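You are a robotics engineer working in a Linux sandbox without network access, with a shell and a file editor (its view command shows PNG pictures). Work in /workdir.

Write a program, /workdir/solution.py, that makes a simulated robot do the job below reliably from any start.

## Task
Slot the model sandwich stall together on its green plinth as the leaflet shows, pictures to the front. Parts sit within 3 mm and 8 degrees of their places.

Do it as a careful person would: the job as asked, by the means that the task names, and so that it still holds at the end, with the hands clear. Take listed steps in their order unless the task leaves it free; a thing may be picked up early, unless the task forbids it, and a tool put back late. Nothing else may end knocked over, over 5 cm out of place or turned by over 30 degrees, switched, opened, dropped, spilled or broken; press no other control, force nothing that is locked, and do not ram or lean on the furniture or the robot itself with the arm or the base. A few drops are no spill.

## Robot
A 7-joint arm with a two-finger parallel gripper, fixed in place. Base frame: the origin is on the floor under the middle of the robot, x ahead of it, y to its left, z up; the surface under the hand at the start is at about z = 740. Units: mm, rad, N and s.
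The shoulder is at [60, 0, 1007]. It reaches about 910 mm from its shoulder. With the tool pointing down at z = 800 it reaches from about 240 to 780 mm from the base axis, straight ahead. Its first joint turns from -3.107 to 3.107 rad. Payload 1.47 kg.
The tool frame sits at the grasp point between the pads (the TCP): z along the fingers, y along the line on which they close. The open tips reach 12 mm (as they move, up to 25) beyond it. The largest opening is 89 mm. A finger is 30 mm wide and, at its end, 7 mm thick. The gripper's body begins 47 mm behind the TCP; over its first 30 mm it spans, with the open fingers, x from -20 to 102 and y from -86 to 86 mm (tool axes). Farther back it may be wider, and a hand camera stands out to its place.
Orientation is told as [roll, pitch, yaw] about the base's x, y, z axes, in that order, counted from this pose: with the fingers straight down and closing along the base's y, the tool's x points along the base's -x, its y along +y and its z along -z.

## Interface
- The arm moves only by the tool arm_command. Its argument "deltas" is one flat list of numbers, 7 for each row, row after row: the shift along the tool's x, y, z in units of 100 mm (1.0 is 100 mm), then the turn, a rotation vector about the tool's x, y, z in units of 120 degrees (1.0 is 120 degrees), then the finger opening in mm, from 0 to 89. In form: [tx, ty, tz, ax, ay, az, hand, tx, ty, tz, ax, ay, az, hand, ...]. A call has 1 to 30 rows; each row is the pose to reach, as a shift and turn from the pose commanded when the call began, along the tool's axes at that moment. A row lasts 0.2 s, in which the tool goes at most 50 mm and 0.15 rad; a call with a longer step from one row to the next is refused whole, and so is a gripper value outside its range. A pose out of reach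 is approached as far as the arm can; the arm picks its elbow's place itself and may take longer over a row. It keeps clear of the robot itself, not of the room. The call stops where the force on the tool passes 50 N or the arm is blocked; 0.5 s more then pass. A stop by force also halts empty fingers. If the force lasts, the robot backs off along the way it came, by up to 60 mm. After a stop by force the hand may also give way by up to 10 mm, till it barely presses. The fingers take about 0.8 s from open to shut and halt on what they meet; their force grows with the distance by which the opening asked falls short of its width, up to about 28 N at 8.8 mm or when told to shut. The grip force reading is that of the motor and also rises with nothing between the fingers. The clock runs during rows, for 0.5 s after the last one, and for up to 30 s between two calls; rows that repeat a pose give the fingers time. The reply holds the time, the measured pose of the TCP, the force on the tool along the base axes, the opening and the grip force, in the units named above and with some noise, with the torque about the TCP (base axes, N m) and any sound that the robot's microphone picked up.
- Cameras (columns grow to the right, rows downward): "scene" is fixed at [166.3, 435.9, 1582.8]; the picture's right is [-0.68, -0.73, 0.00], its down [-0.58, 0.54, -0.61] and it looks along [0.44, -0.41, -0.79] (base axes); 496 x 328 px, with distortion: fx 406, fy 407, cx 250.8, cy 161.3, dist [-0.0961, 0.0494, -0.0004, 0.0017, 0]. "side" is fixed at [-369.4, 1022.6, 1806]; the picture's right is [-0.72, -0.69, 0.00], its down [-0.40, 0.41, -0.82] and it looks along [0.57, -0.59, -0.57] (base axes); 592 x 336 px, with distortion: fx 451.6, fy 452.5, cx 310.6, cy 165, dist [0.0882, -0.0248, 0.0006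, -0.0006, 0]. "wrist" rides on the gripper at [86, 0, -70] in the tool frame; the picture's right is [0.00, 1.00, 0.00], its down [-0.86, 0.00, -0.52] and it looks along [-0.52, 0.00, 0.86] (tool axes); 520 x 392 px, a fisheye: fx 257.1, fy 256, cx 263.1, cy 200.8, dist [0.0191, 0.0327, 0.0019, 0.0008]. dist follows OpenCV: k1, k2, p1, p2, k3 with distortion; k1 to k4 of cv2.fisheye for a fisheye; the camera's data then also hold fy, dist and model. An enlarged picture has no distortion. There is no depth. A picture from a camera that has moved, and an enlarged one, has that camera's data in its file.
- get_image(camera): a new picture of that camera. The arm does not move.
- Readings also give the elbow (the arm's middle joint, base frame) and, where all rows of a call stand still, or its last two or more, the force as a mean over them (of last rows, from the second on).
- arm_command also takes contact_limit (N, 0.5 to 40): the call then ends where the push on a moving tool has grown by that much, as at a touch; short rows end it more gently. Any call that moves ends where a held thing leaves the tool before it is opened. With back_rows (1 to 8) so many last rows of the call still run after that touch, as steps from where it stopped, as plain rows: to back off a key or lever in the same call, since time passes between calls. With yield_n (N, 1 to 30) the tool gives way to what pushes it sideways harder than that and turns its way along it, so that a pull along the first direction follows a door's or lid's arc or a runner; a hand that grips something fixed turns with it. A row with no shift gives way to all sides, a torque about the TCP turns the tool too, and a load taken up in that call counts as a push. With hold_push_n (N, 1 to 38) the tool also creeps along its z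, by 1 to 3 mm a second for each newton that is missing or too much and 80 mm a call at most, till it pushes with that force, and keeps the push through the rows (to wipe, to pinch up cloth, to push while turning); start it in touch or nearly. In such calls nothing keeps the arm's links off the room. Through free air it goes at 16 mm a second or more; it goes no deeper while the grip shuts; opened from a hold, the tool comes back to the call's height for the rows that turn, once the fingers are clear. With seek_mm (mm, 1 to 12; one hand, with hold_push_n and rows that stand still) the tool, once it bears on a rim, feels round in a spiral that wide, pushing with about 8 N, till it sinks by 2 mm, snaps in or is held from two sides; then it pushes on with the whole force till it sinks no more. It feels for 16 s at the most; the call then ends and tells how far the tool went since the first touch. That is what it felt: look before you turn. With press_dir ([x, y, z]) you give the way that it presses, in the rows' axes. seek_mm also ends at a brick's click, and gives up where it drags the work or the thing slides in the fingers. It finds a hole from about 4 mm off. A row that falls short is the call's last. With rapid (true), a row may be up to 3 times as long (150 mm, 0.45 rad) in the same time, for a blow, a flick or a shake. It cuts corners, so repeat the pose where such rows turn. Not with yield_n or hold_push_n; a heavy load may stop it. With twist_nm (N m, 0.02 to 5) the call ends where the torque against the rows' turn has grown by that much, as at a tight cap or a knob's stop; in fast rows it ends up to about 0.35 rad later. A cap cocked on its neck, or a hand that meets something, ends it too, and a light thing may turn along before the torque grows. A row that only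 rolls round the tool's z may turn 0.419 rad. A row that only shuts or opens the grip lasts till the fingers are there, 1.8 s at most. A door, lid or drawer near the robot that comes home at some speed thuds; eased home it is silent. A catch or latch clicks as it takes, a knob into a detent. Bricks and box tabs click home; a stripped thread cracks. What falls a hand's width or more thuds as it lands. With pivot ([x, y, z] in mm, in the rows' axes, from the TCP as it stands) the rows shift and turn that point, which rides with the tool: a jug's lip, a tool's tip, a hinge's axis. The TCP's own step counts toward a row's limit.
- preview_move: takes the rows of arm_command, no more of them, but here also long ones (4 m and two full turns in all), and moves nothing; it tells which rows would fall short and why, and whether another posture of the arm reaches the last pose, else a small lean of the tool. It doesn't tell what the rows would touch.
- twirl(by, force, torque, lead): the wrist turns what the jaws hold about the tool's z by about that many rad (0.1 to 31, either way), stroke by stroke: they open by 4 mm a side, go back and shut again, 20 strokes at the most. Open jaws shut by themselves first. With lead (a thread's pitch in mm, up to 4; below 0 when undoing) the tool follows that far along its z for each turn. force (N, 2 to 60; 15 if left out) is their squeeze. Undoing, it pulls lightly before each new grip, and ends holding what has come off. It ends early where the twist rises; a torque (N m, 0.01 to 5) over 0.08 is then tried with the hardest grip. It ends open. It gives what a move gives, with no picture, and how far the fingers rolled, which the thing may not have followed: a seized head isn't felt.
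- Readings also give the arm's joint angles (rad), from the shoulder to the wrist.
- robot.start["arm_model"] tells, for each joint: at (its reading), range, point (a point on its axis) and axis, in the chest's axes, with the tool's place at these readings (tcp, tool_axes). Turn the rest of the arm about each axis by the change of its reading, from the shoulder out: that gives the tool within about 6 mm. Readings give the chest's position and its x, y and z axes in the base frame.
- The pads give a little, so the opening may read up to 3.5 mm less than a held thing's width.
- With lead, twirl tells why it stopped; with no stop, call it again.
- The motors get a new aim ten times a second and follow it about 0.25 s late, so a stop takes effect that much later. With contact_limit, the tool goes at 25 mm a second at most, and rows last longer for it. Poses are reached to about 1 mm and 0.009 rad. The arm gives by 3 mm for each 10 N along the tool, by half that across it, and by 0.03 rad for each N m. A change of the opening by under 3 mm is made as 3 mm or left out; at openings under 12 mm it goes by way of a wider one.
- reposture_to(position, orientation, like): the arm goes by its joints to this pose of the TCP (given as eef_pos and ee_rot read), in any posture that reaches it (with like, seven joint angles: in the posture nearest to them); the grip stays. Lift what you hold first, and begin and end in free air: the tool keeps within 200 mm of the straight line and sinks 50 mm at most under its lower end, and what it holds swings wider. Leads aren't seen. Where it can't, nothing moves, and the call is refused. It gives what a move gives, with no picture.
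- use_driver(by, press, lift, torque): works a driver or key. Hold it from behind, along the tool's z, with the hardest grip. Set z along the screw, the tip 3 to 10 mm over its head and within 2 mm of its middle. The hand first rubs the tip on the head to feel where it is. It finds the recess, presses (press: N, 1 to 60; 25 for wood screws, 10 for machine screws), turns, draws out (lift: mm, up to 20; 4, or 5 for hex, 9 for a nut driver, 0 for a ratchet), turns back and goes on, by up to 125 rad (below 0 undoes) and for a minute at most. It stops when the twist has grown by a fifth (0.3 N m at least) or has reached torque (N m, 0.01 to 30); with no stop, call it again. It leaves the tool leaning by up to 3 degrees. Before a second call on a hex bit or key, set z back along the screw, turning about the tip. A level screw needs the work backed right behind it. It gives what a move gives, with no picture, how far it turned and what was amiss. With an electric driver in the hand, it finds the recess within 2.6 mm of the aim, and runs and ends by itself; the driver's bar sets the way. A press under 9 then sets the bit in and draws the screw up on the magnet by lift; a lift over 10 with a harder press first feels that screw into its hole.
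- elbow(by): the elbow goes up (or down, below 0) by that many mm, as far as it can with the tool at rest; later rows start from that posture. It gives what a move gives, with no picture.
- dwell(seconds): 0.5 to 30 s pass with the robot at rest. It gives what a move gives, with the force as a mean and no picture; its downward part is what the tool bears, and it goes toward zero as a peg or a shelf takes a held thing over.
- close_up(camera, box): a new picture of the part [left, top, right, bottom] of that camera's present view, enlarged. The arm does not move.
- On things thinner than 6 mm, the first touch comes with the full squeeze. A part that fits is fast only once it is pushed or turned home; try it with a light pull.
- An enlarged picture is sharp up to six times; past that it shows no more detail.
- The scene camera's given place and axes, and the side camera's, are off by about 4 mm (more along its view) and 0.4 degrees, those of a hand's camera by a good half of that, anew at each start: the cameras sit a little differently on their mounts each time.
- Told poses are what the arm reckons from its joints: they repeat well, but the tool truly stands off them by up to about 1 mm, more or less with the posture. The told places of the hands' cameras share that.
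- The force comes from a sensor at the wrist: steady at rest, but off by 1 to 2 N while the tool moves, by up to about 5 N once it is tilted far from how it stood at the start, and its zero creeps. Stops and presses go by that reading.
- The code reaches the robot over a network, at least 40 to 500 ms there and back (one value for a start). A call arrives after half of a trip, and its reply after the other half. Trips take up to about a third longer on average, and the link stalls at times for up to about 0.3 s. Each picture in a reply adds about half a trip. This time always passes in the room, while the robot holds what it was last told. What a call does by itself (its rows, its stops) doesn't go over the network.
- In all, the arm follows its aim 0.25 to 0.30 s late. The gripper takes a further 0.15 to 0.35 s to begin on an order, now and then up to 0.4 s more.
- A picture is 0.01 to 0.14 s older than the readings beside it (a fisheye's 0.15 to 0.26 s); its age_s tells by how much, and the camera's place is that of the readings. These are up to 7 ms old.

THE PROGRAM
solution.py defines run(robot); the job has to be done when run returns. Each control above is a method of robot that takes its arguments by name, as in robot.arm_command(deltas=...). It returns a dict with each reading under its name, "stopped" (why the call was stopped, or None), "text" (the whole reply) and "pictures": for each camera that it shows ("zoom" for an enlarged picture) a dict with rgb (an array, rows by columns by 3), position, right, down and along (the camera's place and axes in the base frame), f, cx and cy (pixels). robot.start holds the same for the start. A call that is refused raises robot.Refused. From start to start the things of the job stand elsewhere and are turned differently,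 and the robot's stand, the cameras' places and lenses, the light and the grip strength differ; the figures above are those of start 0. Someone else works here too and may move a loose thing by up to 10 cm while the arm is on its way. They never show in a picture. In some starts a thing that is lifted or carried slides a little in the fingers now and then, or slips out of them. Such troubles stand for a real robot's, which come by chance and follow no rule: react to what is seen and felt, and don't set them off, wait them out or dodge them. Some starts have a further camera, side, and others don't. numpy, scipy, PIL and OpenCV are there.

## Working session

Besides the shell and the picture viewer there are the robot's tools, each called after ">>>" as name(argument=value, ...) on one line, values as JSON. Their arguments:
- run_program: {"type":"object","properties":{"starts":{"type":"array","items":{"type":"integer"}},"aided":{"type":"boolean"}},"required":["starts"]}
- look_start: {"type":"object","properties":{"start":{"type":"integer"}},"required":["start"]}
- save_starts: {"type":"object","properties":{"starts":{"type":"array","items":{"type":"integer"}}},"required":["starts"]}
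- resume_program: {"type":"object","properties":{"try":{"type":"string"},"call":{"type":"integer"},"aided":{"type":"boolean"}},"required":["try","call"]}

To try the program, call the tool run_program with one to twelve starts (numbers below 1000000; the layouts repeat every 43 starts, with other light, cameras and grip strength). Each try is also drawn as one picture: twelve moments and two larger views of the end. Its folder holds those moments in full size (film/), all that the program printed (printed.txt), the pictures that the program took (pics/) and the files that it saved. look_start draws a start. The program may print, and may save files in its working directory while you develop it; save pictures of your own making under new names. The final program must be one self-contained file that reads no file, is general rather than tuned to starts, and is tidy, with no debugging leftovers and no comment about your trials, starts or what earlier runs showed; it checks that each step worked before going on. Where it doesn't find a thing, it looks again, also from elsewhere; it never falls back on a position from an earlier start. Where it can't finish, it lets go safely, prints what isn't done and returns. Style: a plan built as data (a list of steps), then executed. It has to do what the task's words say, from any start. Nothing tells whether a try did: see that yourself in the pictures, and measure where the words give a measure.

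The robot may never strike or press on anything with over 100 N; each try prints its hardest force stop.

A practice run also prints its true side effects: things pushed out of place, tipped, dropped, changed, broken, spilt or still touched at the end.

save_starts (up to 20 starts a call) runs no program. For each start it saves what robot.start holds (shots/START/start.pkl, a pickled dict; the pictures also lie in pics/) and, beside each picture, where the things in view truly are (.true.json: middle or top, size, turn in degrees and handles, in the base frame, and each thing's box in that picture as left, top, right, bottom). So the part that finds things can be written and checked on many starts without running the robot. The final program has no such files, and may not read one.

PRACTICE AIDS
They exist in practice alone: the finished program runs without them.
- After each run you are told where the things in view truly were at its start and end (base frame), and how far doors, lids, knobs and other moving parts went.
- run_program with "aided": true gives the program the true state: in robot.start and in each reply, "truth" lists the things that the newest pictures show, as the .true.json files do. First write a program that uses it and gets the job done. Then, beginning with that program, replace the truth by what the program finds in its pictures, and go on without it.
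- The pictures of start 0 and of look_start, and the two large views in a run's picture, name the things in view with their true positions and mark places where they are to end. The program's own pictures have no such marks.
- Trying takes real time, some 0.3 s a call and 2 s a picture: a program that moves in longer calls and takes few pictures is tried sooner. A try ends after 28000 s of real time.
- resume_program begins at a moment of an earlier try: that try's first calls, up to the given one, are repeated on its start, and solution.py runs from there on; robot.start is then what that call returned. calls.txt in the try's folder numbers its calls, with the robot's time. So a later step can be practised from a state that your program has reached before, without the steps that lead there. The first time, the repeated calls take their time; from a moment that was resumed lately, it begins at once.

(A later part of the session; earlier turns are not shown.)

View /workdir/m.png

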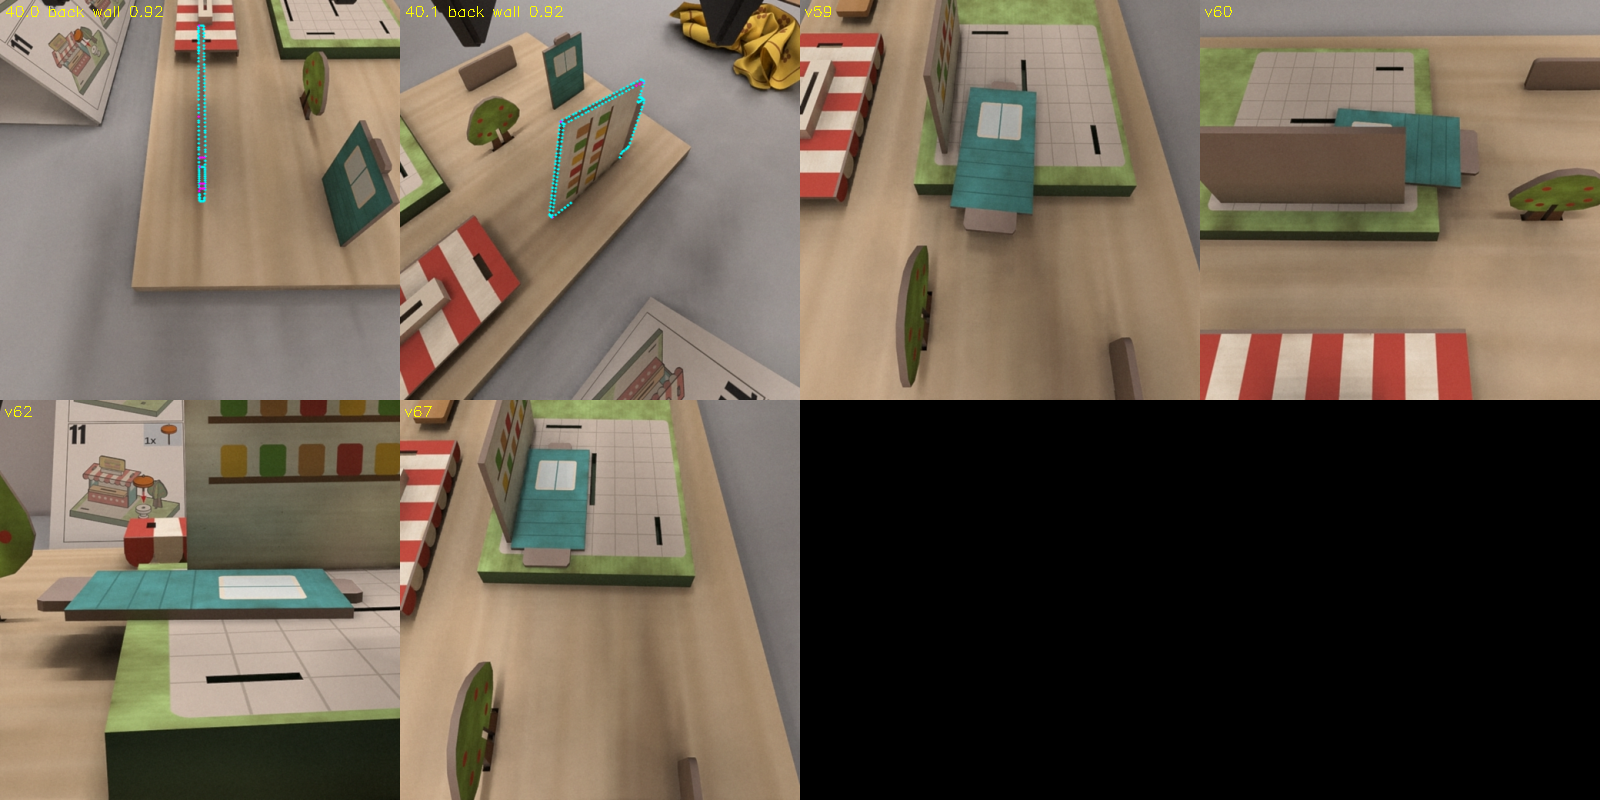

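```bash
cd /workdir; ls; wc -l src/*.py dev/*.py; cat build.sh
```

```text
build.sh
dev
m.png
m2.png
pics
runs
shots
solution.py
src
start0
tru.py
   297 src/1_shapes.py
   113 src/2_kit.py
   405 src/3_vision.py
   218 src/4_arm.py
    54 src/5_plan.py
   731 src/6_job.py
    22 dev/b1.py
    52 dev/base.py
    37 dev/c1.py
    54 dev/collect.py
    11 dev/d1.py
     9 dev/d2.py
    13 dev/d3.py
     7 dev/d4.py
    22 dev/d5.py
    18 dev/d6.py
    19 dev/d7.py
    23 dev/drop.py
    23 dev/e1.py
    30 dev/e2.py
     9 dev/e3.py
     9 dev/ed.py
    15 dev/f1.py
    40 dev/fit0.py
    17 dev/g1.py
    35 dev/kin0.py
    18 dev/kin_only.py
    16 dev/lib.py
    10 dev/m2.py
     4 dev/m3.py
     5 dev/m4.py
    17 dev/m5.py
    23 dev/meas.py
     2 dev/only.py
    18 dev/rv.py
    16 dev/s2.py
    11 dev/s3.py
    14 dev/show.py
    56 dev/sim.py
    24 dev/survey.py
    31 dev/t1.py
    22 dev/t2.py
    26 dev/t3.py
    15 dev/v0.py
    21 dev/v1.py
    24 dev/v10.py
    14 dev/v11.py
    11 dev/v2.py
    17 dev/v3.py
     6 dev/v4.py
     9 dev/v5.py
    11 dev/v6.py
     6 dev/v7.py
     6 dev/v8.py
     5 dev/v9.py
    92 dev/wrap.py
    30 dev/x.py
  2863 total
#!/bin/bash
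# ./build.sh [final | extra.py]
cd /workdir; cat src/[0-9]*.py > solution.py
if [ "$1" != final ]; then [ -n "$1" ] && cat "$1" >> solution.py; cat dev/wrap.py >> solution.py; fi
python3 -c "import ast;ast.parse(open('/workdir/solution.py').read())" && wc -l solution.py
```

```bash
cd /workdir; cat src/1_shapes.py src/2_kit.py
```

```text
"""Slots the model sandwich stall together on its plinth, in the leaflet's order.

Every thing has a model of edges and convex solids. The edges are fitted to enlarged
pictures to tell where it is; the solids tell what hides it and where the hand has room.
Lengths are in mm and angles in degrees. Poses are 4 x 4 matrices.
"""
import contextlib
import functools
import itertools
from dataclasses import dataclass, field

import cv2
import numpy as np
from scipy.ndimage import gaussian_filter, gaussian_filter1d, maximum_filter
from scipy.spatial import ConvexHull
from scipy.spatial.transform import Rotation

norm = np.linalg.norm
UP = np.array([0.0, 0.0, 1.0])


class Trouble(Exception):
    """A step did not work as it should."""


class Hopeless(Trouble):
    """A trouble that another attempt would not mend."""


# ---------------------------------------------------------------- poses

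def pose(shift=(0, 0, 0), turn=(0, 0, 0)):
    """The pose with this shift and this rotation vector."""
    result = np.eye(4)
    result[:3, :3] = cv2.Rodrigues(np.radians(np.asarray(turn, float)))[0]
    result[:3, 3] = shift
    return result


def at(x, y, z):
    return pose((x, y, z))


def rx(angle):
    return pose(turn=(angle, 0, 0))


def ry(angle):
    return pose(turn=(0, angle, 0))


def rz(angle):
    return pose(turn=(0, 0, angle))


def frame(origin, *axes):
    result = pose(origin)
    result[:3, :3] = Rotation.from_matrix(np.column_stack(axes)).as_matrix()
    return result


def inv(a):
    result = np.eye(4)
    result[:3, :3] = a[:3, :3].T
    result[:3, 3] = -a[:3, 3] @ a[:3, :3]
    return result


def apply(a, points):
    return np.asarray(points, float) @ a[:3, :3].T + a[:3, 3]


def turn_of(a):
    return Rotation.from_matrix(a[:3, :3]).as_rotvec(degrees=True)


def apart(a, b):
    """The distance and the angle between two poses."""
    return norm(a[:3, 3] - b[:3, 3]), norm(turn_of(inv(a) @ b))


def between(a, b, share):
    step = inv(a) @ b
    return a @ pose(step[:3, 3] * share, turn_of(step) * share)


def unit(v):
    return v / np.maximum(norm(v, axis=-1, keepdims=True), 1e-9)


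def angle_between(u, v):
    return np.degrees(np.arccos(np.clip(unit(u) @ unit(v), -1, 1)))


def swing(u, v):
    """The least rotation that takes direction u to direction v."""
    return pose(turn=unit(np.cross(u, v)) * angle_between(u, v))


# ---------------------------------------------------------------- shapes

def along(a, b, spacing, least=2):
    """Points spread evenly between a and b."""
    count = max(least, int(norm(b - a) / spacing))
    return a + np.outer((np.arange(count) + 0.5) / count, b - a)


class Shape:
    """Convex solids, each given by its corners, and the edges that show in pictures.

    An edge is (start, end, dark), where dark points to its darker side or is zero.
    A turned shape also has a profile of (radius, z), which gives its outline in each view.
    """

    def __init__(self, solids=(), edges=(), profile=()):
        self.solids = [np.array(corners, float) for corners in solids]
        self.edges, self.profile = list(edges), profile

    def __add__(self, other):
        return Shape(self.solids + other.solids, self.edges + other.edges, self.profile)

    def hulls(self):
        return [ConvexHull(corners) for corners in self.solids]

    def planes(self):
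        """The faces of all solids, and the index at which each solid's faces begin."""
        faces = [np.unique(hull.equations.round(5), axis=0) for hull in self.hulls]
        return np.vstack(faces), np.cumsum([0] + [len(f) for f in faces[:-1]])

    def skin(self):
        """Points along the creases of the solids."""
        points = list(self.solids)
        for hull in self.hulls:
            for i, k in itertools.product(range(len(hull.simplices)), range(3)):
                j = hull.neighbors[i, k]
                a, b = hull.points[np.delete(hull.simplices[i], k)]
                creased = hull.equations[i, :3] @ hull.equations[j, :3] < 0.999
                if i < j and creased and norm(b - a) > 6:
                    points.append(along(a, b, max(4.5, norm(b - a) / 14), 1))
        return np.vstack(points)

    def flesh(self):
        """Points spread through the solids."""
        corners = np.vstack(self.solids)
        points = np.random.default_rng(0).uniform(corners.min(0), corners.max(0), (900, 3))
        return points[self.distance(points) < 0][:100].astype(np.float32)

    def centre(self):
        corners = np.vstack(self.solids)
        return (corners.min(0) + corners.max(0)) / 2

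    def radius(self):
        return norm(np.vstack(self.solids) - self.centre, axis=1).max()

    def fixed_marks(self):
        return self.marks_of(self.edges)

    @staticmethod
    def marks_of(edges):
        """Rows of point, direction, dark side and edge length, spread along the edges."""
        rows = [np.zeros((0, 10))]
        for a, b, dark in edges:
            points = along(a, b, 1.0)
            rest = np.r_[unit(b - a), dark, norm(b - a)]
            rows.append(np.c_[points, np.tile(rest, (len(points), 1))])
        return np.vstack(rows)

    def marks(self, eye):
        """The marks on the edges, with those on the outline as seen from the eye."""
        limbs = []
        for (r0, z0), (r1, z1) in zip(self.profile, self.profile[1:]):
            if abs(z1 - z0) < 2.5:
                continue
            reach = (r0 + (r1 - r0) * (eye[2] - z0) / (z1 - z0)) / max(norm(eye[:2]), 1e-6)
            for side in (-1, 1) if abs(reach) < 1 else ():
                w = np.arctan2(eye[1], eye[0]) + side * np.arccos(reach)
                out = np.array([np.cos(w), np.sin(w), 0])
                limbs.append(edge(r0 * out + z0 * UP, r1 * out + z1 * UP))
        return np.vstack([self.fixed_marks, self.marks_of(limbs)])

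    def distance(self, points):
        """How far each point is outside the solids, or less near their corners."""
        planes, starts = self.planes
        heights = points @ planes[:, :3].T + planes[:, 3]
        return np.maximum.reduceat(heights, starts, axis=1).min(1)

    def entry(self, eye, points, grow=0.0):
        """The share of the way from the eye to each point that is clear of the grown solids."""
        planes, starts = self.planes
        rays, shares = points - eye, np.ones(len(points))
        near = norm(np.cross(unit(rays), self.centre - eye), axis=1) < self.radius + 3
        height = planes[:, :3] @ eye + planes[:, 3] - grow
        slope = rays[near] @ planes[:, :3].T
        slope[slope == 0] = 1e-9
        crossing = -height / slope
        enter = np.maximum.reduceat(np.where(slope < 0, crossing, 0.05), starts, axis=1)
        leave = np.minimum.reduceat(np.where(slope > 0, crossing, 1.0), starts, axis=1)
        enter = np.maximum(enter, 0.05)
        shares[near] = np.where(enter < np.minimum(leave, 1.0), enter, 1.0).min(1)
        return shares


def edge(start, end, dark=(0, 0, 0)):
    return np.array([start, end, dark], float)


def loop(points, dark=False):
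    """The edges round a flat polygon, whose inside may be dark."""
    points = np.array(points, float)
    return [edge(a, b, dark * unit(points.mean(0) - (a + b) / 2))
            for a, b in zip(points, np.roll(points, -1, 0)) if norm(b - a) > 0.5]


def corners(xs, ys, zs):
    return np.array(list(itertools.product(xs, ys, zs)), float)


def oblong(x, y, z, length, width):
    return [(x + i * length / 2, y + j * width / 2, z)
            for i, j in ((-1, -1), (1, -1), (1, 1), (-1, 1))]


def circle(radius, z, sides):
    w = np.arange(sides) * 2 * np.pi / sides
    return np.c_[radius * np.cos(w), radius * np.sin(w), np.full(sides, z)]


def block(length, width, low, high, y=0.0, sharp=True):
    """A box; one with rounded corners shows no upright edges."""
    foot, top = (np.array(oblong(0, y, z, length, width), float) for z in (low, high))
    uprights = [edge(a, b) for a, b in zip(foot, top)] if sharp else []
    return Shape([np.vstack([foot, top])], loop(foot) + loop(top) + uprights)


def slot(x, y, z, length, width, dark=True):
    return Shape(edges=loop(oblong(x, y, z, length, width), dark))


def plate(*pieces):
    """A 3 mm plate, from the (x, z) of its right half, in convex pieces from the bottom up."""
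    half = [point for piece in pieces for point in piece]
    outline = half + [(-x, z) for x, z in reversed(half)]
    front, back = (np.array([(x, y, z) for x, z in outline]) for y in (-1.5, 1.5))
    solids = [np.vstack([corners((-x, x), (-1.5, 1.5), (z,)) for x, z in piece])
              for piece in pieces]
    return Shape(solids, loop(front) + loop(back) + [edge(a, b) for a, b in zip(front, back)])


def foot_tab(length):
    return [(length / 2 - 2, -10), (length / 2, -8), (length / 2, 0)]


def top_tab(length, z):
    return [(length / 2, z), (length / 2, z + 4), (length / 2 - 2, z + 6)]


def turned(*pieces):
    """A round shape, from its (radius, z) in convex pieces from the bottom up."""
    profile = [point for piece in pieces for point in piece]
    solids = [np.vstack([circle(r, z, 12) for r, z in piece]) for piece in pieces]
    rings = [loop(circle(r, z, 24)) for r, z in dict.fromkeys(profile) if r > 3]
    return Shape(solids, itertools.chain(*rings), profile)


class Thing:
    """A shape at a pose, which is counted from its parent if it has one."""

    def __init__(self, name, shape=None, local=None, parent=None):
        self.name, self.shape, self.local, self.parent = name, shape, local, parent

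    def pose_given(self, known):
        """Its pose if the things in known had the poses told there."""
        if self in known:
            return known[self]
        return self.local if self.parent is None else self.parent.pose_given(known) @ self.local

    @property
    def pose(self):
        return self.pose_given({})

    @property
    def centre(self):
        return apply(self.pose, self.shape.centre)

    def rides_on(self, other):
        return self is other or (self.parent is not None and self.parent.rides_on(other))

    def put(self, where, parent=None):
        self.local = where if parent is None else inv(parent.pose) @ where
        self.parent = parent


# ---------------------------------------------------------------- the kit and the hand
# Seen from the front, a part's x goes right, its y back and its z up. Its origin is the
# middle of the face that it stands on; that of the plinth and the board is on top.

CROWN = [(7.5, 27), (16.5, 29.3), (22, 34.7), (24, 42), (22, 50), (14, 64), (8, 70)]
TRUNK = [(11, 0), (7.5, 27)]
SIDE_WALL = plate(foot_tab(26), [(21, 0), (21, 74)], top_tab(16, 74))
SHAPES = {
    "board": block(560, 260, -16, 0) + slot(-200, 90, 0, 56.5, 3.5),
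    "plinth": (block(210, 120, -16, 0) + slot(-40, 45, 0, 56.5, 3.5)
               + slot(-86.5, 21.5, 0, 3.5, 26.5) + slot(6.5, 21.5, 0, 3.5, 26.5)
               + slot(-40, -2, 0, 42.5, 3.5) + slot(66, 28, 0, 13.5, 3.5)
               + slot(58, -31, 0, 8.5, 8.5) + slot(-78, -42, 0, 18.5, 3.5)),
    "back wall": plate(foot_tab(56), [(48, 0), (48, 74)]),
    "left wall": SIDE_WALL,
    "right wall": SIDE_WALL,
    "dotted panel": plate(foot_tab(42), [(48, 0), (48, 32)], top_tab(36, 32)),
    "counter": block(86, 24, 0, 6, sharp=False) + slot(0, 0, 6, 36.5, 3.5, False),
    "roof": (block(116, 56, 0, 3) + block(50, 13, 3, 13.5) + slot(0, 0, 13.5, 30.5, 3.5)
             + slot(-46.5, 4, 3, 4.2, 17.2, False) + slot(46.5, 4, 3, 4.2, 17.2, False)
             + Shape([corners((-58, 58), (-29.5, -28), (-9, 3))],
                     [edge((-58, -29.5, 3), (58, -29.5, 3))])),
    "sign": plate(foot_tab(30),
                  [(27, 0), (29.8, 1.2), (31, 4), (31, 28), (29.8, 30.8), (27, 32)]),
    "dark tree": plate(foot_tab(13), TRUNK, CROWN + [(3.4, 71.2), (1.75, 68.5), (1.75, 36)]),
    "pale tree": plate([(1.75, 36), (1.75, 0)] + TRUNK, CROWN + [(0, 72)]),
    "table": (turned([(2.5, -10), (4, -8.3), (4, 0)], [(11, 0), (11, 3), (7, 6)],
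                     [(7, 6), (7, 19)], [(17, 19), (16.8, 26.7)])
              + Shape(edges=loop(circle(3.5, 27, 12)))),
    "parasol": turned([(0.5, 0), (2, 3.5), (2, 52)], [(23, 52), (23, 60), (2, 71)],
                      [(2, 71), (3, 73), (0.7, 77)]),
    "chalkboard": plate(foot_tab(18), [(14, 0), (14, 40)]),
}

# The things of one plain colour, as the logarithms of red and of blue over green.
TINTS = {"plinth": (-0.13, -0.5), "table": (0.05, -0.1), "parasol": (0.6, -1.4)}

# The ways in which loose things come to rest on a level floor, as (tilt about x, after a turn about y).
RESTS = {name: [(90, 0)] for name in SHAPES} | {
    "plinth": [(0, 0)], "counter": [(0, 0)], "roof": [(-9, 0)],
    "table": [(76, 0), (180, 0)], "parasol": [(51, 0), (67, 0), (144, 0)]}

# The ways in which a part may be put down on the bench for a new grip.
STOPOVERS = {name: [(90, 0), (-90, 0)] for name in SHAPES} | {
    "counter": [(0, 0)], "roof": [(-9, 0)], "table": [(0, -100)], "parasol": [(0, -67)]}

# Where the pads may take a plate by its edges: (x, z, angle from x of the line between them, width).
SIDE_EDGES = [(0, 62, 0, 42), (0, 37, 0, 42), (0, 12, 0, 42), (17.5, 37, 90, 74)]
TREE_EDGES = [(0, 42, 0, 48), (0, 12, 0, 19)]
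EDGE_HOLDS = {
    "back wall": [(40, 37, 90, 74), (0, -4, 0, 56)],
    "left wall": SIDE_EDGES, "right wall": SIDE_EDGES,
    "dotted panel": [(38, 16, 90, 32), (0, 14, 90, 48)],
    "sign": [(0, 24, 0, 62), (0, 10, 0, 62), (22, 16, 90, 32), (0, 11, 90, 42)],
    "dark tree": TREE_EDGES, "pale tree": TREE_EDGES,
    "chalkboard": [(0, 34, 0, 28), (0, 8, 0, 28), (0, 15, 90, 50)],
}

# The parts board has a holder for each part.
HOLDERS = {
    "plinth": (0, -45, 16), "back wall": (-200, 90, 0), "left wall": (-240, 5, 0),
    "right wall": (240, 90, 0), "dotted panel": (200, 5, 0), "counter": (75, 85, 10),
    "roof": (-52, 85, 16), "sign": (-200, -80, 0), "dark tree": (165, 90, 0),
    "pale tree": (-160, 5, -12), "table": (195, -80, 0), "parasol": (253, -80, -12),
    "chalkboard": (145, -80, 0),
}

# The bench under the board, the room behind it in which the leaflet stands, and the wall to its right.
BENCH = 740.0
SURROUNDINGS = Shape([
    corners((-1500, 1500), (-1500, 1500), (-100, -16)),
    np.vstack([corners((-320, 320), (143, 500), (-16,)), corners((-320, 320), (295, 500), (262,))]),
    corners((620, 700), (-1500, 1500), (-16, 900)),
])


def tip_of(gap):
    """How far the fingertips reach beyond the TCP."""
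    return np.interp(gap, (24, 36, 48, 62, 76, 89), (25, 24.7, 23.4, 20.9, 17.2, 12.4))


def prism(half_width, side, *outline):
    """The corners of a link of the gripper, from its (y, z) outline."""
    return [(x, side * y, z) for x in (-half_width, half_width) for y, z in outline]


@functools.lru_cache(maxsize=None)
def hand_shape(gap):
    """The fingers, the gripper's body, its camera and the wrist, in the tool frame."""
    tip, inner = tip_of(gap), gap / 2
    outer, back, joint = inner + 6.5, inner + 13.3, (inner + 30.5, tip - 56.5)
    out, high = (np.interp(gap, (3, 36, 60, 89), sizes)
                 for sizes in ((55, 69, 78, 87), (-37.5, -45.5, -52, -62)))
    solids = []
    for side in (-1, 1):
        solids += [
            prism(15.5, side, (inner, tip - 40), (inner, tip - 2), (outer, tip - 2), (outer, tip - 40))
            + prism(13.5, side, (inner, tip), (outer, tip)),
            prism(8, side, (outer, tip - 42), (outer, tip - 9), (back, tip - 9), (back, tip - 42)),
            prism(14, side, (inner + 1, tip - 42), (inner + 17, tip - 44), (inner + 19, -50), (5, -50)),
            prism(8.5, side, (back + 1, tip - 41), joint, (back, tip - 60)),
            prism(6.5, side, joint, (out, high), (out, high - 6), (45, high - 22)),
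        ]
    solids += [
        np.vstack([corners((-22, 29), (-53, 53), (-47,)), corners((-37, 37), (-53, 53), (-155,))]),
        corners((-57, -25), (-16, 16), (-80, -122)),
        prism(13, 1, (77, -76), (97, -65), (110, -88), (90, -100)) @ np.eye(3)[[1, 0, 2]],
        prism(6, 1, (90, -85), (90, -100), (30, -115), (30, -130)) @ np.eye(3)[[1, 0, 2]],
        np.vstack([circle(42, -155, 8), circle(55, -290, 8)]),
    ]
    return Shape(solids)
```

```bash
cd /workdir; cat src/3_vision.py
```

```text
# ---------------------------------------------------------------- vision

def told_pose(picture):
    return frame(picture["position"], picture["right"], picture["down"], picture["along"])


def pixels(lens, points):
    """Where points, given in a camera's frame, show in its picture."""
    x, y, z = np.moveaxis(points, -1, 0)
    if lens.get("model") == "fisheye":
        r = np.hypot(x, y) + 1e-9
        w = np.arctan2(r, z)
        scale = w * np.polyval([*lens["dist"][::-1], 1], w * w) / r
    else:
        scale = 1 / np.maximum(z, 1.0)
        if lens.get("model") == "radial":
            k1, k2 = lens["dist"][:2]
            scale = scale * np.polyval([k2, k1, 1], np.minimum((x * x + y * y) * scale**2, 1))
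    return np.stack([lens["f"] * scale * x + lens["cx"],
                     lens.get("fy", lens["f"]) * scale * y + lens["cy"]], -1)


class View:
    """A picture, its camera, and how the hand stood when it was taken."""

    def __init__(self, picture, camera, hand):
        self.lens, self.camera = picture, camera
        self.hand, self.hand_shape, self.known = hand, hand.shape, {hand: hand.pose}
        self.rgb = np.ascontiguousarray(picture["rgb"], np.float32)
        self.size, self.alike = np.array(self.rgb.shape[1::-1]), None
        grain = self.rgb - cv2.GaussianBlur(self.rgb, (0, 0), 1.5)
        self.faint = 0.35 + 0.4 * np.median(abs(grain))

    def where(self, thing):
        return thing.pose_given(self.known)

    def shape_of(self, thing):
        return self.hand_shape if thing is self.hand else thing.shape

    @property
    def eye(self):
        return self.where(self.camera)[:3, 3]

    def project(self, points):
        return pixels(self.lens, apply(inv(self.where(self.camera)), points))

    def inside(self, spots, border):
        return ((spots > border) & (spots < self.size - 1 - border)).all(-1)

    def entry(self, thing, points, grow=0.0):
        back = inv(self.where(thing))
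        return self.shape_of(thing).entry(apply(back, self.eye), apply(back, points), grow)

    def hidden(self, points, owner, things):
        """Which of a thing's points lie behind itself, or behind or next to another thing."""
        return np.any([self.entry(thing, points, -0.15 if thing is owner else 1.3) < 1
                       for thing in things], axis=0)

    def logs(self):
        return np.log(cv2.GaussianBlur(self.rgb, (0, 0), 1.2) + 4)

    def sample(self, image, points):
        """The values of an image of this view's size where the points show."""
        spots = np.clip(np.rint(self.project(points)).astype(int), 0, self.size - 1)
        return image[spots[..., 1], spots[..., 0]]

    def marks(self, thing, things, most):
        """The visible marks of a thing: their points, directions and dark sides."""
        where = self.where(thing)
        marks = self.shape_of(thing).marks(apply(inv(where), self.eye))
        points = apply(where, marks[:, :3])
        ways, darks = marks[:, 3:6] @ where[:3, :3].T, marks[:, 6:9] @ where[:3, :3].T
        spots = self.project(points)
        stride = norm(self.project(points + ways) - spots, axis=1)
        keep = self.inside(spots, 4) & (stride * marks[:, 9] > 3.5)
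        keep[keep] = ~self.hidden(points[keep], thing, things)
        weight = keep * stride * np.clip(15 / marks[:, 9], 1, 1 if thing.shape.profile else 4)
        count = np.floor(np.cumsum(weight) / max(5.0, weight.sum() / most))
        keep &= np.diff(count, prepend=0) > 0
        return points[keep], ways[keep], darks[keep]

    def edges_across(self, points, ways, darks, span):
        """For each mark, the picture's edges within span pixels across it.

        Returns their offsets and strengths, and how the mark's own offset grows as it moves.
        """
        spots = self.project(points)
        tangent = unit(self.project(points + 0.1 * ways) - spots)
        normal = tangent[:, ::-1] * (1, -1)
        growth = np.stack([((self.project(points + 0.1 * axis) - spots) * normal).sum(1) / 0.1
                           for axis in np.eye(3)], 1)
        steps = np.arange(-span - 3, span + 3.1, 0.5)
        grid = (spots[:, None, None] + steps[:, None] * normal[:, None, None]
                + np.arange(-2, 3)[:, None, None] * 1.2 * tangent[:, None, None])
        flat = grid.reshape(len(spots), -1, 2).astype(np.float32)
        colours = cv2.remap(self.rgb, flat, None, cv2.INTER_LINEAR, None, cv2.BORDER_REPLICATE)
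        profile = colours.reshape(*grid.shape[:3], 3).mean(1)
        slope = 2 * gaussian_filter1d(profile, 2.2, axis=1, order=1, mode="nearest")
        grey = slope.mean(2)
        steep = np.sqrt(grey**2 + 4 * slope.var(2))
        wrong_way = grey * (growth * darks).sum(1)[:, None] > 0
        left, mid, right = steep[:, :-2], steep[:, 1:-1], steep[:, 2:]
        peak = (mid > left) & (mid >= right) & ~wrong_way[:, 1:-1] & (mid > self.faint)
        offsets = steps[1:-1] + 0.25 * (right - left) / np.maximum(2 * mid - left - right, 1e-6)
        strengths = peak * mid**2 / (mid**2 + (3 * self.faint)**2) * (1 + 0.1 * np.log1p(mid))
        best = np.argsort(-strengths, axis=1)[:, :max(3, int(span / 3))]
        return (np.take_along_axis(offsets, best, 1), np.take_along_axis(strengths, best, 1),
                growth)


def pivot_of(thing):
    return np.zeros(3) if thing.shape is None else thing.shape.centre


def gather(views, shown, free, things, span):
    """The edges near all visible marks, and how the marks move with the free things."""
    found = []
    for view, thing in itertools.product(views, shown):
        points, ways, darks = view.marks(thing, things, 400 // len(views) ** 0.5)
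        if not len(points):
            continue
        growth = view.edges_across(points, ways, darks, 1)[2]
        columns = []
        for mover, spread in free.items():
            where = view.where(mover)
            sign = int(thing.rides_on(mover)) - int(view.camera.rides_on(mover))
            lever = np.radians(np.cross(points - apply(where, pivot_of(mover)), growth))
            columns.append(sign * np.c_[growth @ where[:3, :3], lever @ where[:3, :3]] * spread)
        found.append((view, points, ways, darks, np.hstack(columns)))
    if not found:
        return None
    motion = np.vstack([f[4] for f in found])
    span = span or int(np.clip(2.7 * np.percentile(norm(motion, axis=1), 90), 6, 110))
    edges = [view.edges_across(points, ways, darks, span) for view, points, ways, darks, _ in found]
    return np.vstack([e[0] for e in edges]), np.vstack([e[1] for e in edges]), motion, span


def matches(offsets, strengths, shifts, blur):
    """For marks shifted so, the weight of the best edge for each, and that edge's offset."""
    weights = strengths / (1 + ((offsets - shifts[..., None]) / blur) ** 2) ** 2
    best = weights.argmax(-1)
    return weights.max(-1), offsets[np.arange(len(offsets)), best]


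def climb(offsets, strengths, motion, guesses, moved, blurs):
    """Improves each guess, a move in units of the spreads; returns the best of them."""
    worth = min(1.0, 60 / len(motion))
    for blur in blurs:
        weights, goals = matches(offsets, strengths, guesses @ motion.T, blur)
        pull = (weights * 4 * worth / (blur**2 + 5))[..., None] * motion
        stiffness = pull.transpose(0, 2, 1) @ motion + np.eye(len(moved))
        guesses = np.linalg.solve(stiffness, ((goals[:, None] @ pull)[:, 0] - moved)[..., None])[..., 0]
    weights = matches(offsets, strengths, guesses @ motion.T, 2.0)[0]
    return guesses[np.argmax(worth * weights.sum(1) - 0.5 * ((guesses + moved) ** 2).sum(1))]


def likely_moves(offsets, strengths, motion, span):
    """The most promising of many random moves, and the blur that they are good to."""
    blur = max(2.0, span / 12)
    shifts = np.arange(-span, span + 1.0)
    table = matches(offsets, strengths, np.repeat(shifts[:, None], len(motion), 1), 1.5 * blur)[0]
    table[[0, -1]] = 0
    random = np.random.default_rng(0)
    guesses = random.normal(size=(4000, motion.shape[1])) * random.uniform(0.2, 1.3, (4000, 1))
    for scatter in (0.25, 0.1, 0.0):
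        rows = np.clip(np.rint(guesses @ motion.T) + span, 0, 2 * span).astype(int)
        score = (table[rows, np.arange(len(motion))].sum(1) * min(1.0, 60 / len(motion))
                 - 0.5 * (guesses**2).sum(1))
        best = guesses[np.argsort(-score)[:40]]
        if not scatter:
            return np.vstack([best[:20], np.zeros(motion.shape[1])]), blur
        guesses = np.repeat(best, 50, 0)
        guesses[1::2] += scatter * random.normal(size=guesses[1::2].shape)
        guesses = np.unique(guesses, axis=0)


def fit(views, shown, free, things):
    """Moves the free things till the edges of the shown ones match the pictures.

    free tells for each thing how far it may be off, along and about its own axes.
    Returns how well the visible marks then lie on edges, from 0 to 1.
    """
    moved = np.zeros(6 * len(free))
    for span in (None, 7, 4, 4):
        gathered = gather(views, shown, free, things, span)
        if gathered is None or len(gathered[0]) < 12:
            return 0.0
        offsets, strengths, motion, reach = gathered
        if span is None:
            guesses, blur = likely_moves(offsets, strengths, motion, reach)
            blurs = np.geomspace(1.5 * blur, 1.5, 8)
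        else:
            guesses, blurs = np.zeros((1, len(moved))), np.geomspace(span / 2.5, 1.0, 5)
        step = climb(offsets, strengths, motion, guesses, moved, blurs)
        moved += step
        for (thing, spread), part in zip(free.items(), step.reshape(-1, 6)):
            pivot, change = pivot_of(thing), part * spread
            thing.local = thing.local @ pose(pivot + change[:3], change[3:]) @ pose(-pivot)
    weights = matches(offsets, strengths, motion @ step, 1.8)[0]
    return float(np.mean(weights > 0.3) + np.mean(np.minimum(weights, 1))) / 2


def edge_maps(view, slack):
    """For eight directions, how well an edge runs so within slack pixels of each place."""
    smooth = cv2.GaussianBlur(view.rgb, (0, 0), 0.9)
    dx, dy = (cv2.Sobel(smooth, cv2.CV_32F, *order) / 8 for order in ((1, 0), (0, 1)))
    tensor = ((dx + 1j * dy) ** 2).mean(2)
    strength = abs(tensor) / (abs(tensor) + (3 * view.faint) ** 2)
    maps = [strength * np.exp(3 * (np.cos(np.angle(-tensor) - k * np.pi / 4) - 1)) for k in range(8)]
    maps = [cv2.GaussianBlur(maximum_filter(m, 2 * slack + 1), (0, 0), 0.7 * slack) for m in maps]
    return np.array(maps) - 0.6 * cv2.GaussianBlur(np.mean(maps, 0), (0, 0), 3 * slack)


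def tints(view):
    """The logarithms of red and of blue over green."""
    return view.logs[..., ::2] - view.logs[..., 1:2]


def standing_out(view, size):
    """How much each pixel differs from what is round it, from 0 to 1."""
    ground = cv2.medianBlur(view.rgb.astype(np.uint8), min(255, int(2.2 * size) | 1))
    change = view.logs - np.log(ground + 4.0)
    change -= np.clip(change.mean(2, keepdims=True), -0.3, 0)
    return 1 - np.exp(-(change**2).sum(2) / 0.2**2)


def changes(view, things, earlier):
    """How much each pixel differs from what earlier views show of the same spot of the same thing.

    It is 0 to 1, or below 0 where none of them shows that spot.
    """
    lens, (rows, columns) = view.lens, np.mgrid[1:view.size[1]:3, 1:view.size[0]:3]
    rays = np.stack([columns - lens["cx"], rows - lens["cy"], np.full(rows.shape, lens["f"])], -1)
    ends = apply(view.where(view.camera), 900 * unit(rays.reshape(-1, 3)))
    shares = np.array([view.entry(thing, ends) for thing in things])
    points, owners = view.eye + (ends - view.eye) * shares.min(0)[:, None], shares.argmin(0)
    colours, least = view.logs[rows, columns].reshape(-1, 3), np.full(len(points), np.inf)
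    for old in earlier:
        moves = np.array([old.where(thing) @ inv(view.where(thing)) for thing in things])[owners]
        there = (moves[:, :3, :3] @ points[..., None])[..., 0] + moves[:, :3, 3]
        seen = old.inside(old.project(there), 1)
        seen[seen] = ~old.hidden(there[seen] + 4 * unit(old.eye - there[seen]), None, old.known)
        if seen.sum() > 500:
            change = colours[seen] - old.sample(old.logs, there[seen])
            change -= np.median(change, 0)
            change -= 0.8 * np.clip(change.mean(1, keepdims=True), -0.4, 0.4)
            least[seen] = np.minimum(least[seen], norm(change, axis=1))
    result = np.where(np.isinf(least), -1, 1 - np.exp(-(least / 0.09) ** 2))
    sizes = np.array([thing.shape.radius for thing in things])[owners]
    result[sizes < 100] = 0.15 + 0.4 * np.maximum(result[sizes < 100], 0)
    result[(sizes > 1000) & (points[:, 2] > BENCH + 6)] = 0
    return cv2.resize(result.reshape(rows.shape), tuple(view.size), interpolation=cv2.INTER_NEAREST)


def likeness(view, thing, point, others, earlier):
    """How much each pixel is new to the picture, or else stands out, and has the thing's tint."""
    odd = standing_out(view, 2 * thing.shape.radius * view.lens["f"] / norm(point - view.eye))
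    if earlier:
        changed = changes(view, others, earlier)
        odd = np.where(changed < 0, 0.7 * odd, changed)
    if thing.name not in TINTS:
        return odd
    tint = np.array(TINTS[thing.name])
    return odd * np.exp(-((tints(view) - tint) ** 2).sum(2) / (0.35 + 0.3 * norm(tint)) ** 2)


def pattern(view, thing, others):
    """How strong a pattern the near face of a plate shows, and how squarely it is seen."""
    eye = apply(inv(thing.pose), view.eye)
    points = thing.shape.centre + corners(np.arange(-50, 50.1), (0,), np.arange(-50, 50.1))
    face = (thing.shape.distance(points) < 0).reshape(101, 101)
    points = apply(thing.pose, points + (0, 1.5 * np.sign(eye[1]), 0))
    seen = view.inside(view.project(points), 2) & ~view.hidden(points, thing, others)
    seen = ~maximum_filter(~(face & seen.reshape(101, 101)), 7)
    if seen.sum() < 100:
        return 0.0, 0.0
    logs = view.sample(view.logs, points).reshape(101, 101, 3)
    ground = gaussian_filter(logs * seen[..., None], (3, 3, 0))[seen]
    detail = logs[seen] - ground / gaussian_filter(seen * 1.0, 3)[seen, None]
    square = abs(unit(eye - thing.shape.centre)[1]) * seen.sum() / (~maximum_filter(~face, 7)).sum()
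    return np.percentile(norm(detail, axis=1), 85), square


def search(view, shape, rests, places, gap, most):
    """Scores and poses, that gap apart, for a shape in one of the rests at one of the places."""
    camera, alike = view.where(view.camera), view.alike
    places = places[view.inside(view.project(places), 3)]
    if not len(places):
        return []
    scale = view.lens["f"] / np.median(norm(places - view.eye, axis=1))
    maps = edge_maps(view, max(1, round(scale * max(1.5, shape.radius / 25))))

    def lookup(points):
        found = np.rint(pixels(view.lens, points)).astype(int)
        return np.clip(found, 0, view.size - 1).T[::-1]

    seen = apply(inv(camera), places).astype(np.float32)
    promise = cv2.blur(alike, (int(2 * scale * shape.radius) | 1,) * 2)[tuple(lookup(seen))]
    keep = promise > 0.1 * min(0.3, promise.max())
    places, seen = places[keep], seen[keep]
    cells = np.unique(np.floor(places[:, :2] / 120), axis=0, return_inverse=True)[1].ravel()
    found = []
    for cell, rest in itertools.product(np.unique(cells), rests):
        here = np.flatnonzero(cells == cell)
        middle, turn = places[here].mean(0), (rest[:3, :3].T @ camera[:3, :3]).astype(np.float32)
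        origins = seen[here, None] + (rest[:3, 3] @ camera[:3, :3]).astype(np.float32)
        body = alike[tuple(lookup(origins + shape.flesh[:40] @ turn))].mean(0)
        good = np.argsort(-body)[:400]
        eye = apply(inv(rest), view.eye - middle)
        marks = shape.marks(eye)
        marks = marks[::max(1, len(marks) // 160)]
        marks = marks[shape.entry(eye, marks[:, :3], -0.15) == 1]
        points = middle + apply(rest, marks[:, :3])
        ways = view.project(points + marks[:, 3:6] @ rest[:3, :3].T) - view.project(points)
        bins = np.rint(np.arctan2(ways[:, 1], ways[:, 0]) * 8 / np.pi).astype(int) % 8
        rows, columns = lookup(origins[good] + marks[:, :3].astype(np.float32) @ turn)
        score = np.average(maps[bins[:, None], rows, columns], 0, norm(ways, axis=1)) * body[good]
        found += [(score[k], pose(places[here[good[k]]]) @ rest) for k in np.argsort(-score)[:2]]
    return distinct(shape, found, gap, most)


def distinct(shape, found, gap, most):
    """The best of the scores and poses, each that gap from the better ones."""
    best = []
    for score, where in sorted(found, key=lambda item: -item[0]):
        if len(best) < most and all(mismatch(shape, where, other) > gap for _, other in best):
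            best.append((score, where))
    return best


def carve(views, places, things):
    """For places in space, how much all views show a new thing there, and an edge of it."""
    body, rim = np.ones((2, len(places)), np.float32)
    for view in views:
        scale = view.lens["f"] / norm(places.mean(0) - view.eye)
        edges = np.clip(edge_maps(view, max(1, round(0.8 * scale))).max(0), 0, 1)
        body *= view.sample(maximum_filter(view.alike, round(2 * scale)), places) ** (2 / len(views))
        rim *= view.sample(edges + 0.05, places) ** (1 / len(views))
    some = np.flatnonzero(body > 0.03)
    for thing in things:
        inside = thing.shape.distance(apply(inv(thing.pose), places[some])) < -1.5
        body[some[inside]] = 0
    return body, rim * np.sqrt(body)


def tumble(views, shape, point, things, most):
    """Scores and poses, in any attitude near the point, that fill what looks like the shape."""
    random, reach = np.random.default_rng(0), round(shape.radius / 2 + 17)
    steps, low = np.arange(2 * reach), point - (2 * reach, 2 * reach, 20)
    places = low + 2 * np.stack(np.meshgrid(steps, steps, steps[:reach + 20], indexing="ij"), -1)
    fields = [field.reshape(places.shape[:3]) for field in carve(views, places.reshape(-1, 3), things)]
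    marks = shape.fixed_marks[:, :3]
    probes = [(p - shape.centre).astype(np.float32)
              for p in (shape.flesh[:40], marks[random.permutation(len(marks))[:80]])]

    def score(centres, turns, slack):
        turns, total = turns.as_matrix().astype(np.float32), 1.0
        for field, points in zip(fields, probes):
            field = np.pad(gaussian_filter(maximum_filter(field, 2 * slack + 1), 0.5 + slack / 2), 1)
            cells = ((centres - low + 3)[:, None].astype(np.float32) + points @ turns.transpose(0, 2, 1)) / 2
            cells = np.ravel_multi_index(cells.astype(int).T, field.shape, mode="clip")
            total = total * field.ravel()[cells].mean(0)
        return total

    weights = gaussian_filter(fields[1] ** 2, shape.radius / 8).ravel().astype(float) + 1e-12
    centres = places.reshape(-1, 3)[random.choice(len(weights), 60000, p=weights / weights.sum())]
    turns = Rotation.from_quat(random.normal(size=(60000, 4)))
    best = np.argsort(-score(centres, turns, 2))[:300]
    for scatter in np.geomspace(7, 0.7, 12):
        steps = (scatter * random.normal(size=(300, 30, 6)) * np.linspace(0, 1, 30)[:, None]).reshape(-1, 6)
        best = np.repeat(best, 30)
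        centres = centres[best] + steps[:, :3]
        turns = Rotation.from_rotvec(steps[:, 3:] * 1.3 / shape.radius) * turns[best]
        scores = score(centres, turns, int(scatter / 2.5))
        best = scores.reshape(300, 30).argmax(1) + 30 * np.arange(300)
    found = [(scores[k], pose(centres[k], turns[k].as_rotvec(degrees=True)) @ pose(-shape.centre))
             for k in best]
    return distinct(shape, found, 8, most)


def mismatch(shape, a, b):
    """How far apart the ends of a shape are in two poses, whichever way it faces."""
    x = 0 if shape.profile else shape.radius
    points = shape.centre + corners((-x, x), (0,), (-shape.radius, shape.radius)) * 0.7
    return min(norm(apply(a, points) - apply(b @ rz(turn), points), axis=1).max() for turn in (0, 180))


def lying(shape, rests, step):
    """The shape in those rests, turned all round, on z = 0 with its centre over the origin."""
    result = []
    for tilt, spin in rests:
        turned_so = rx(tilt) @ ry(spin)
        x, y, _ = apply(turned_so, shape.centre)
        rest = at(-x, -y, -apply(turned_so, shape.skin)[:, 2].min()) @ turned_so
        alike = shape.profile and abs(rest[2, 2]) > 0.99
        result += [rz(turn) @ rest for turn in range(0, 1 if alike else 360, step)]
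    return result


def grid(centre, reach, step):
    steps = np.arange(-reach, reach + 0.1, step)
    return centre + corners(steps, steps, (0,))
```

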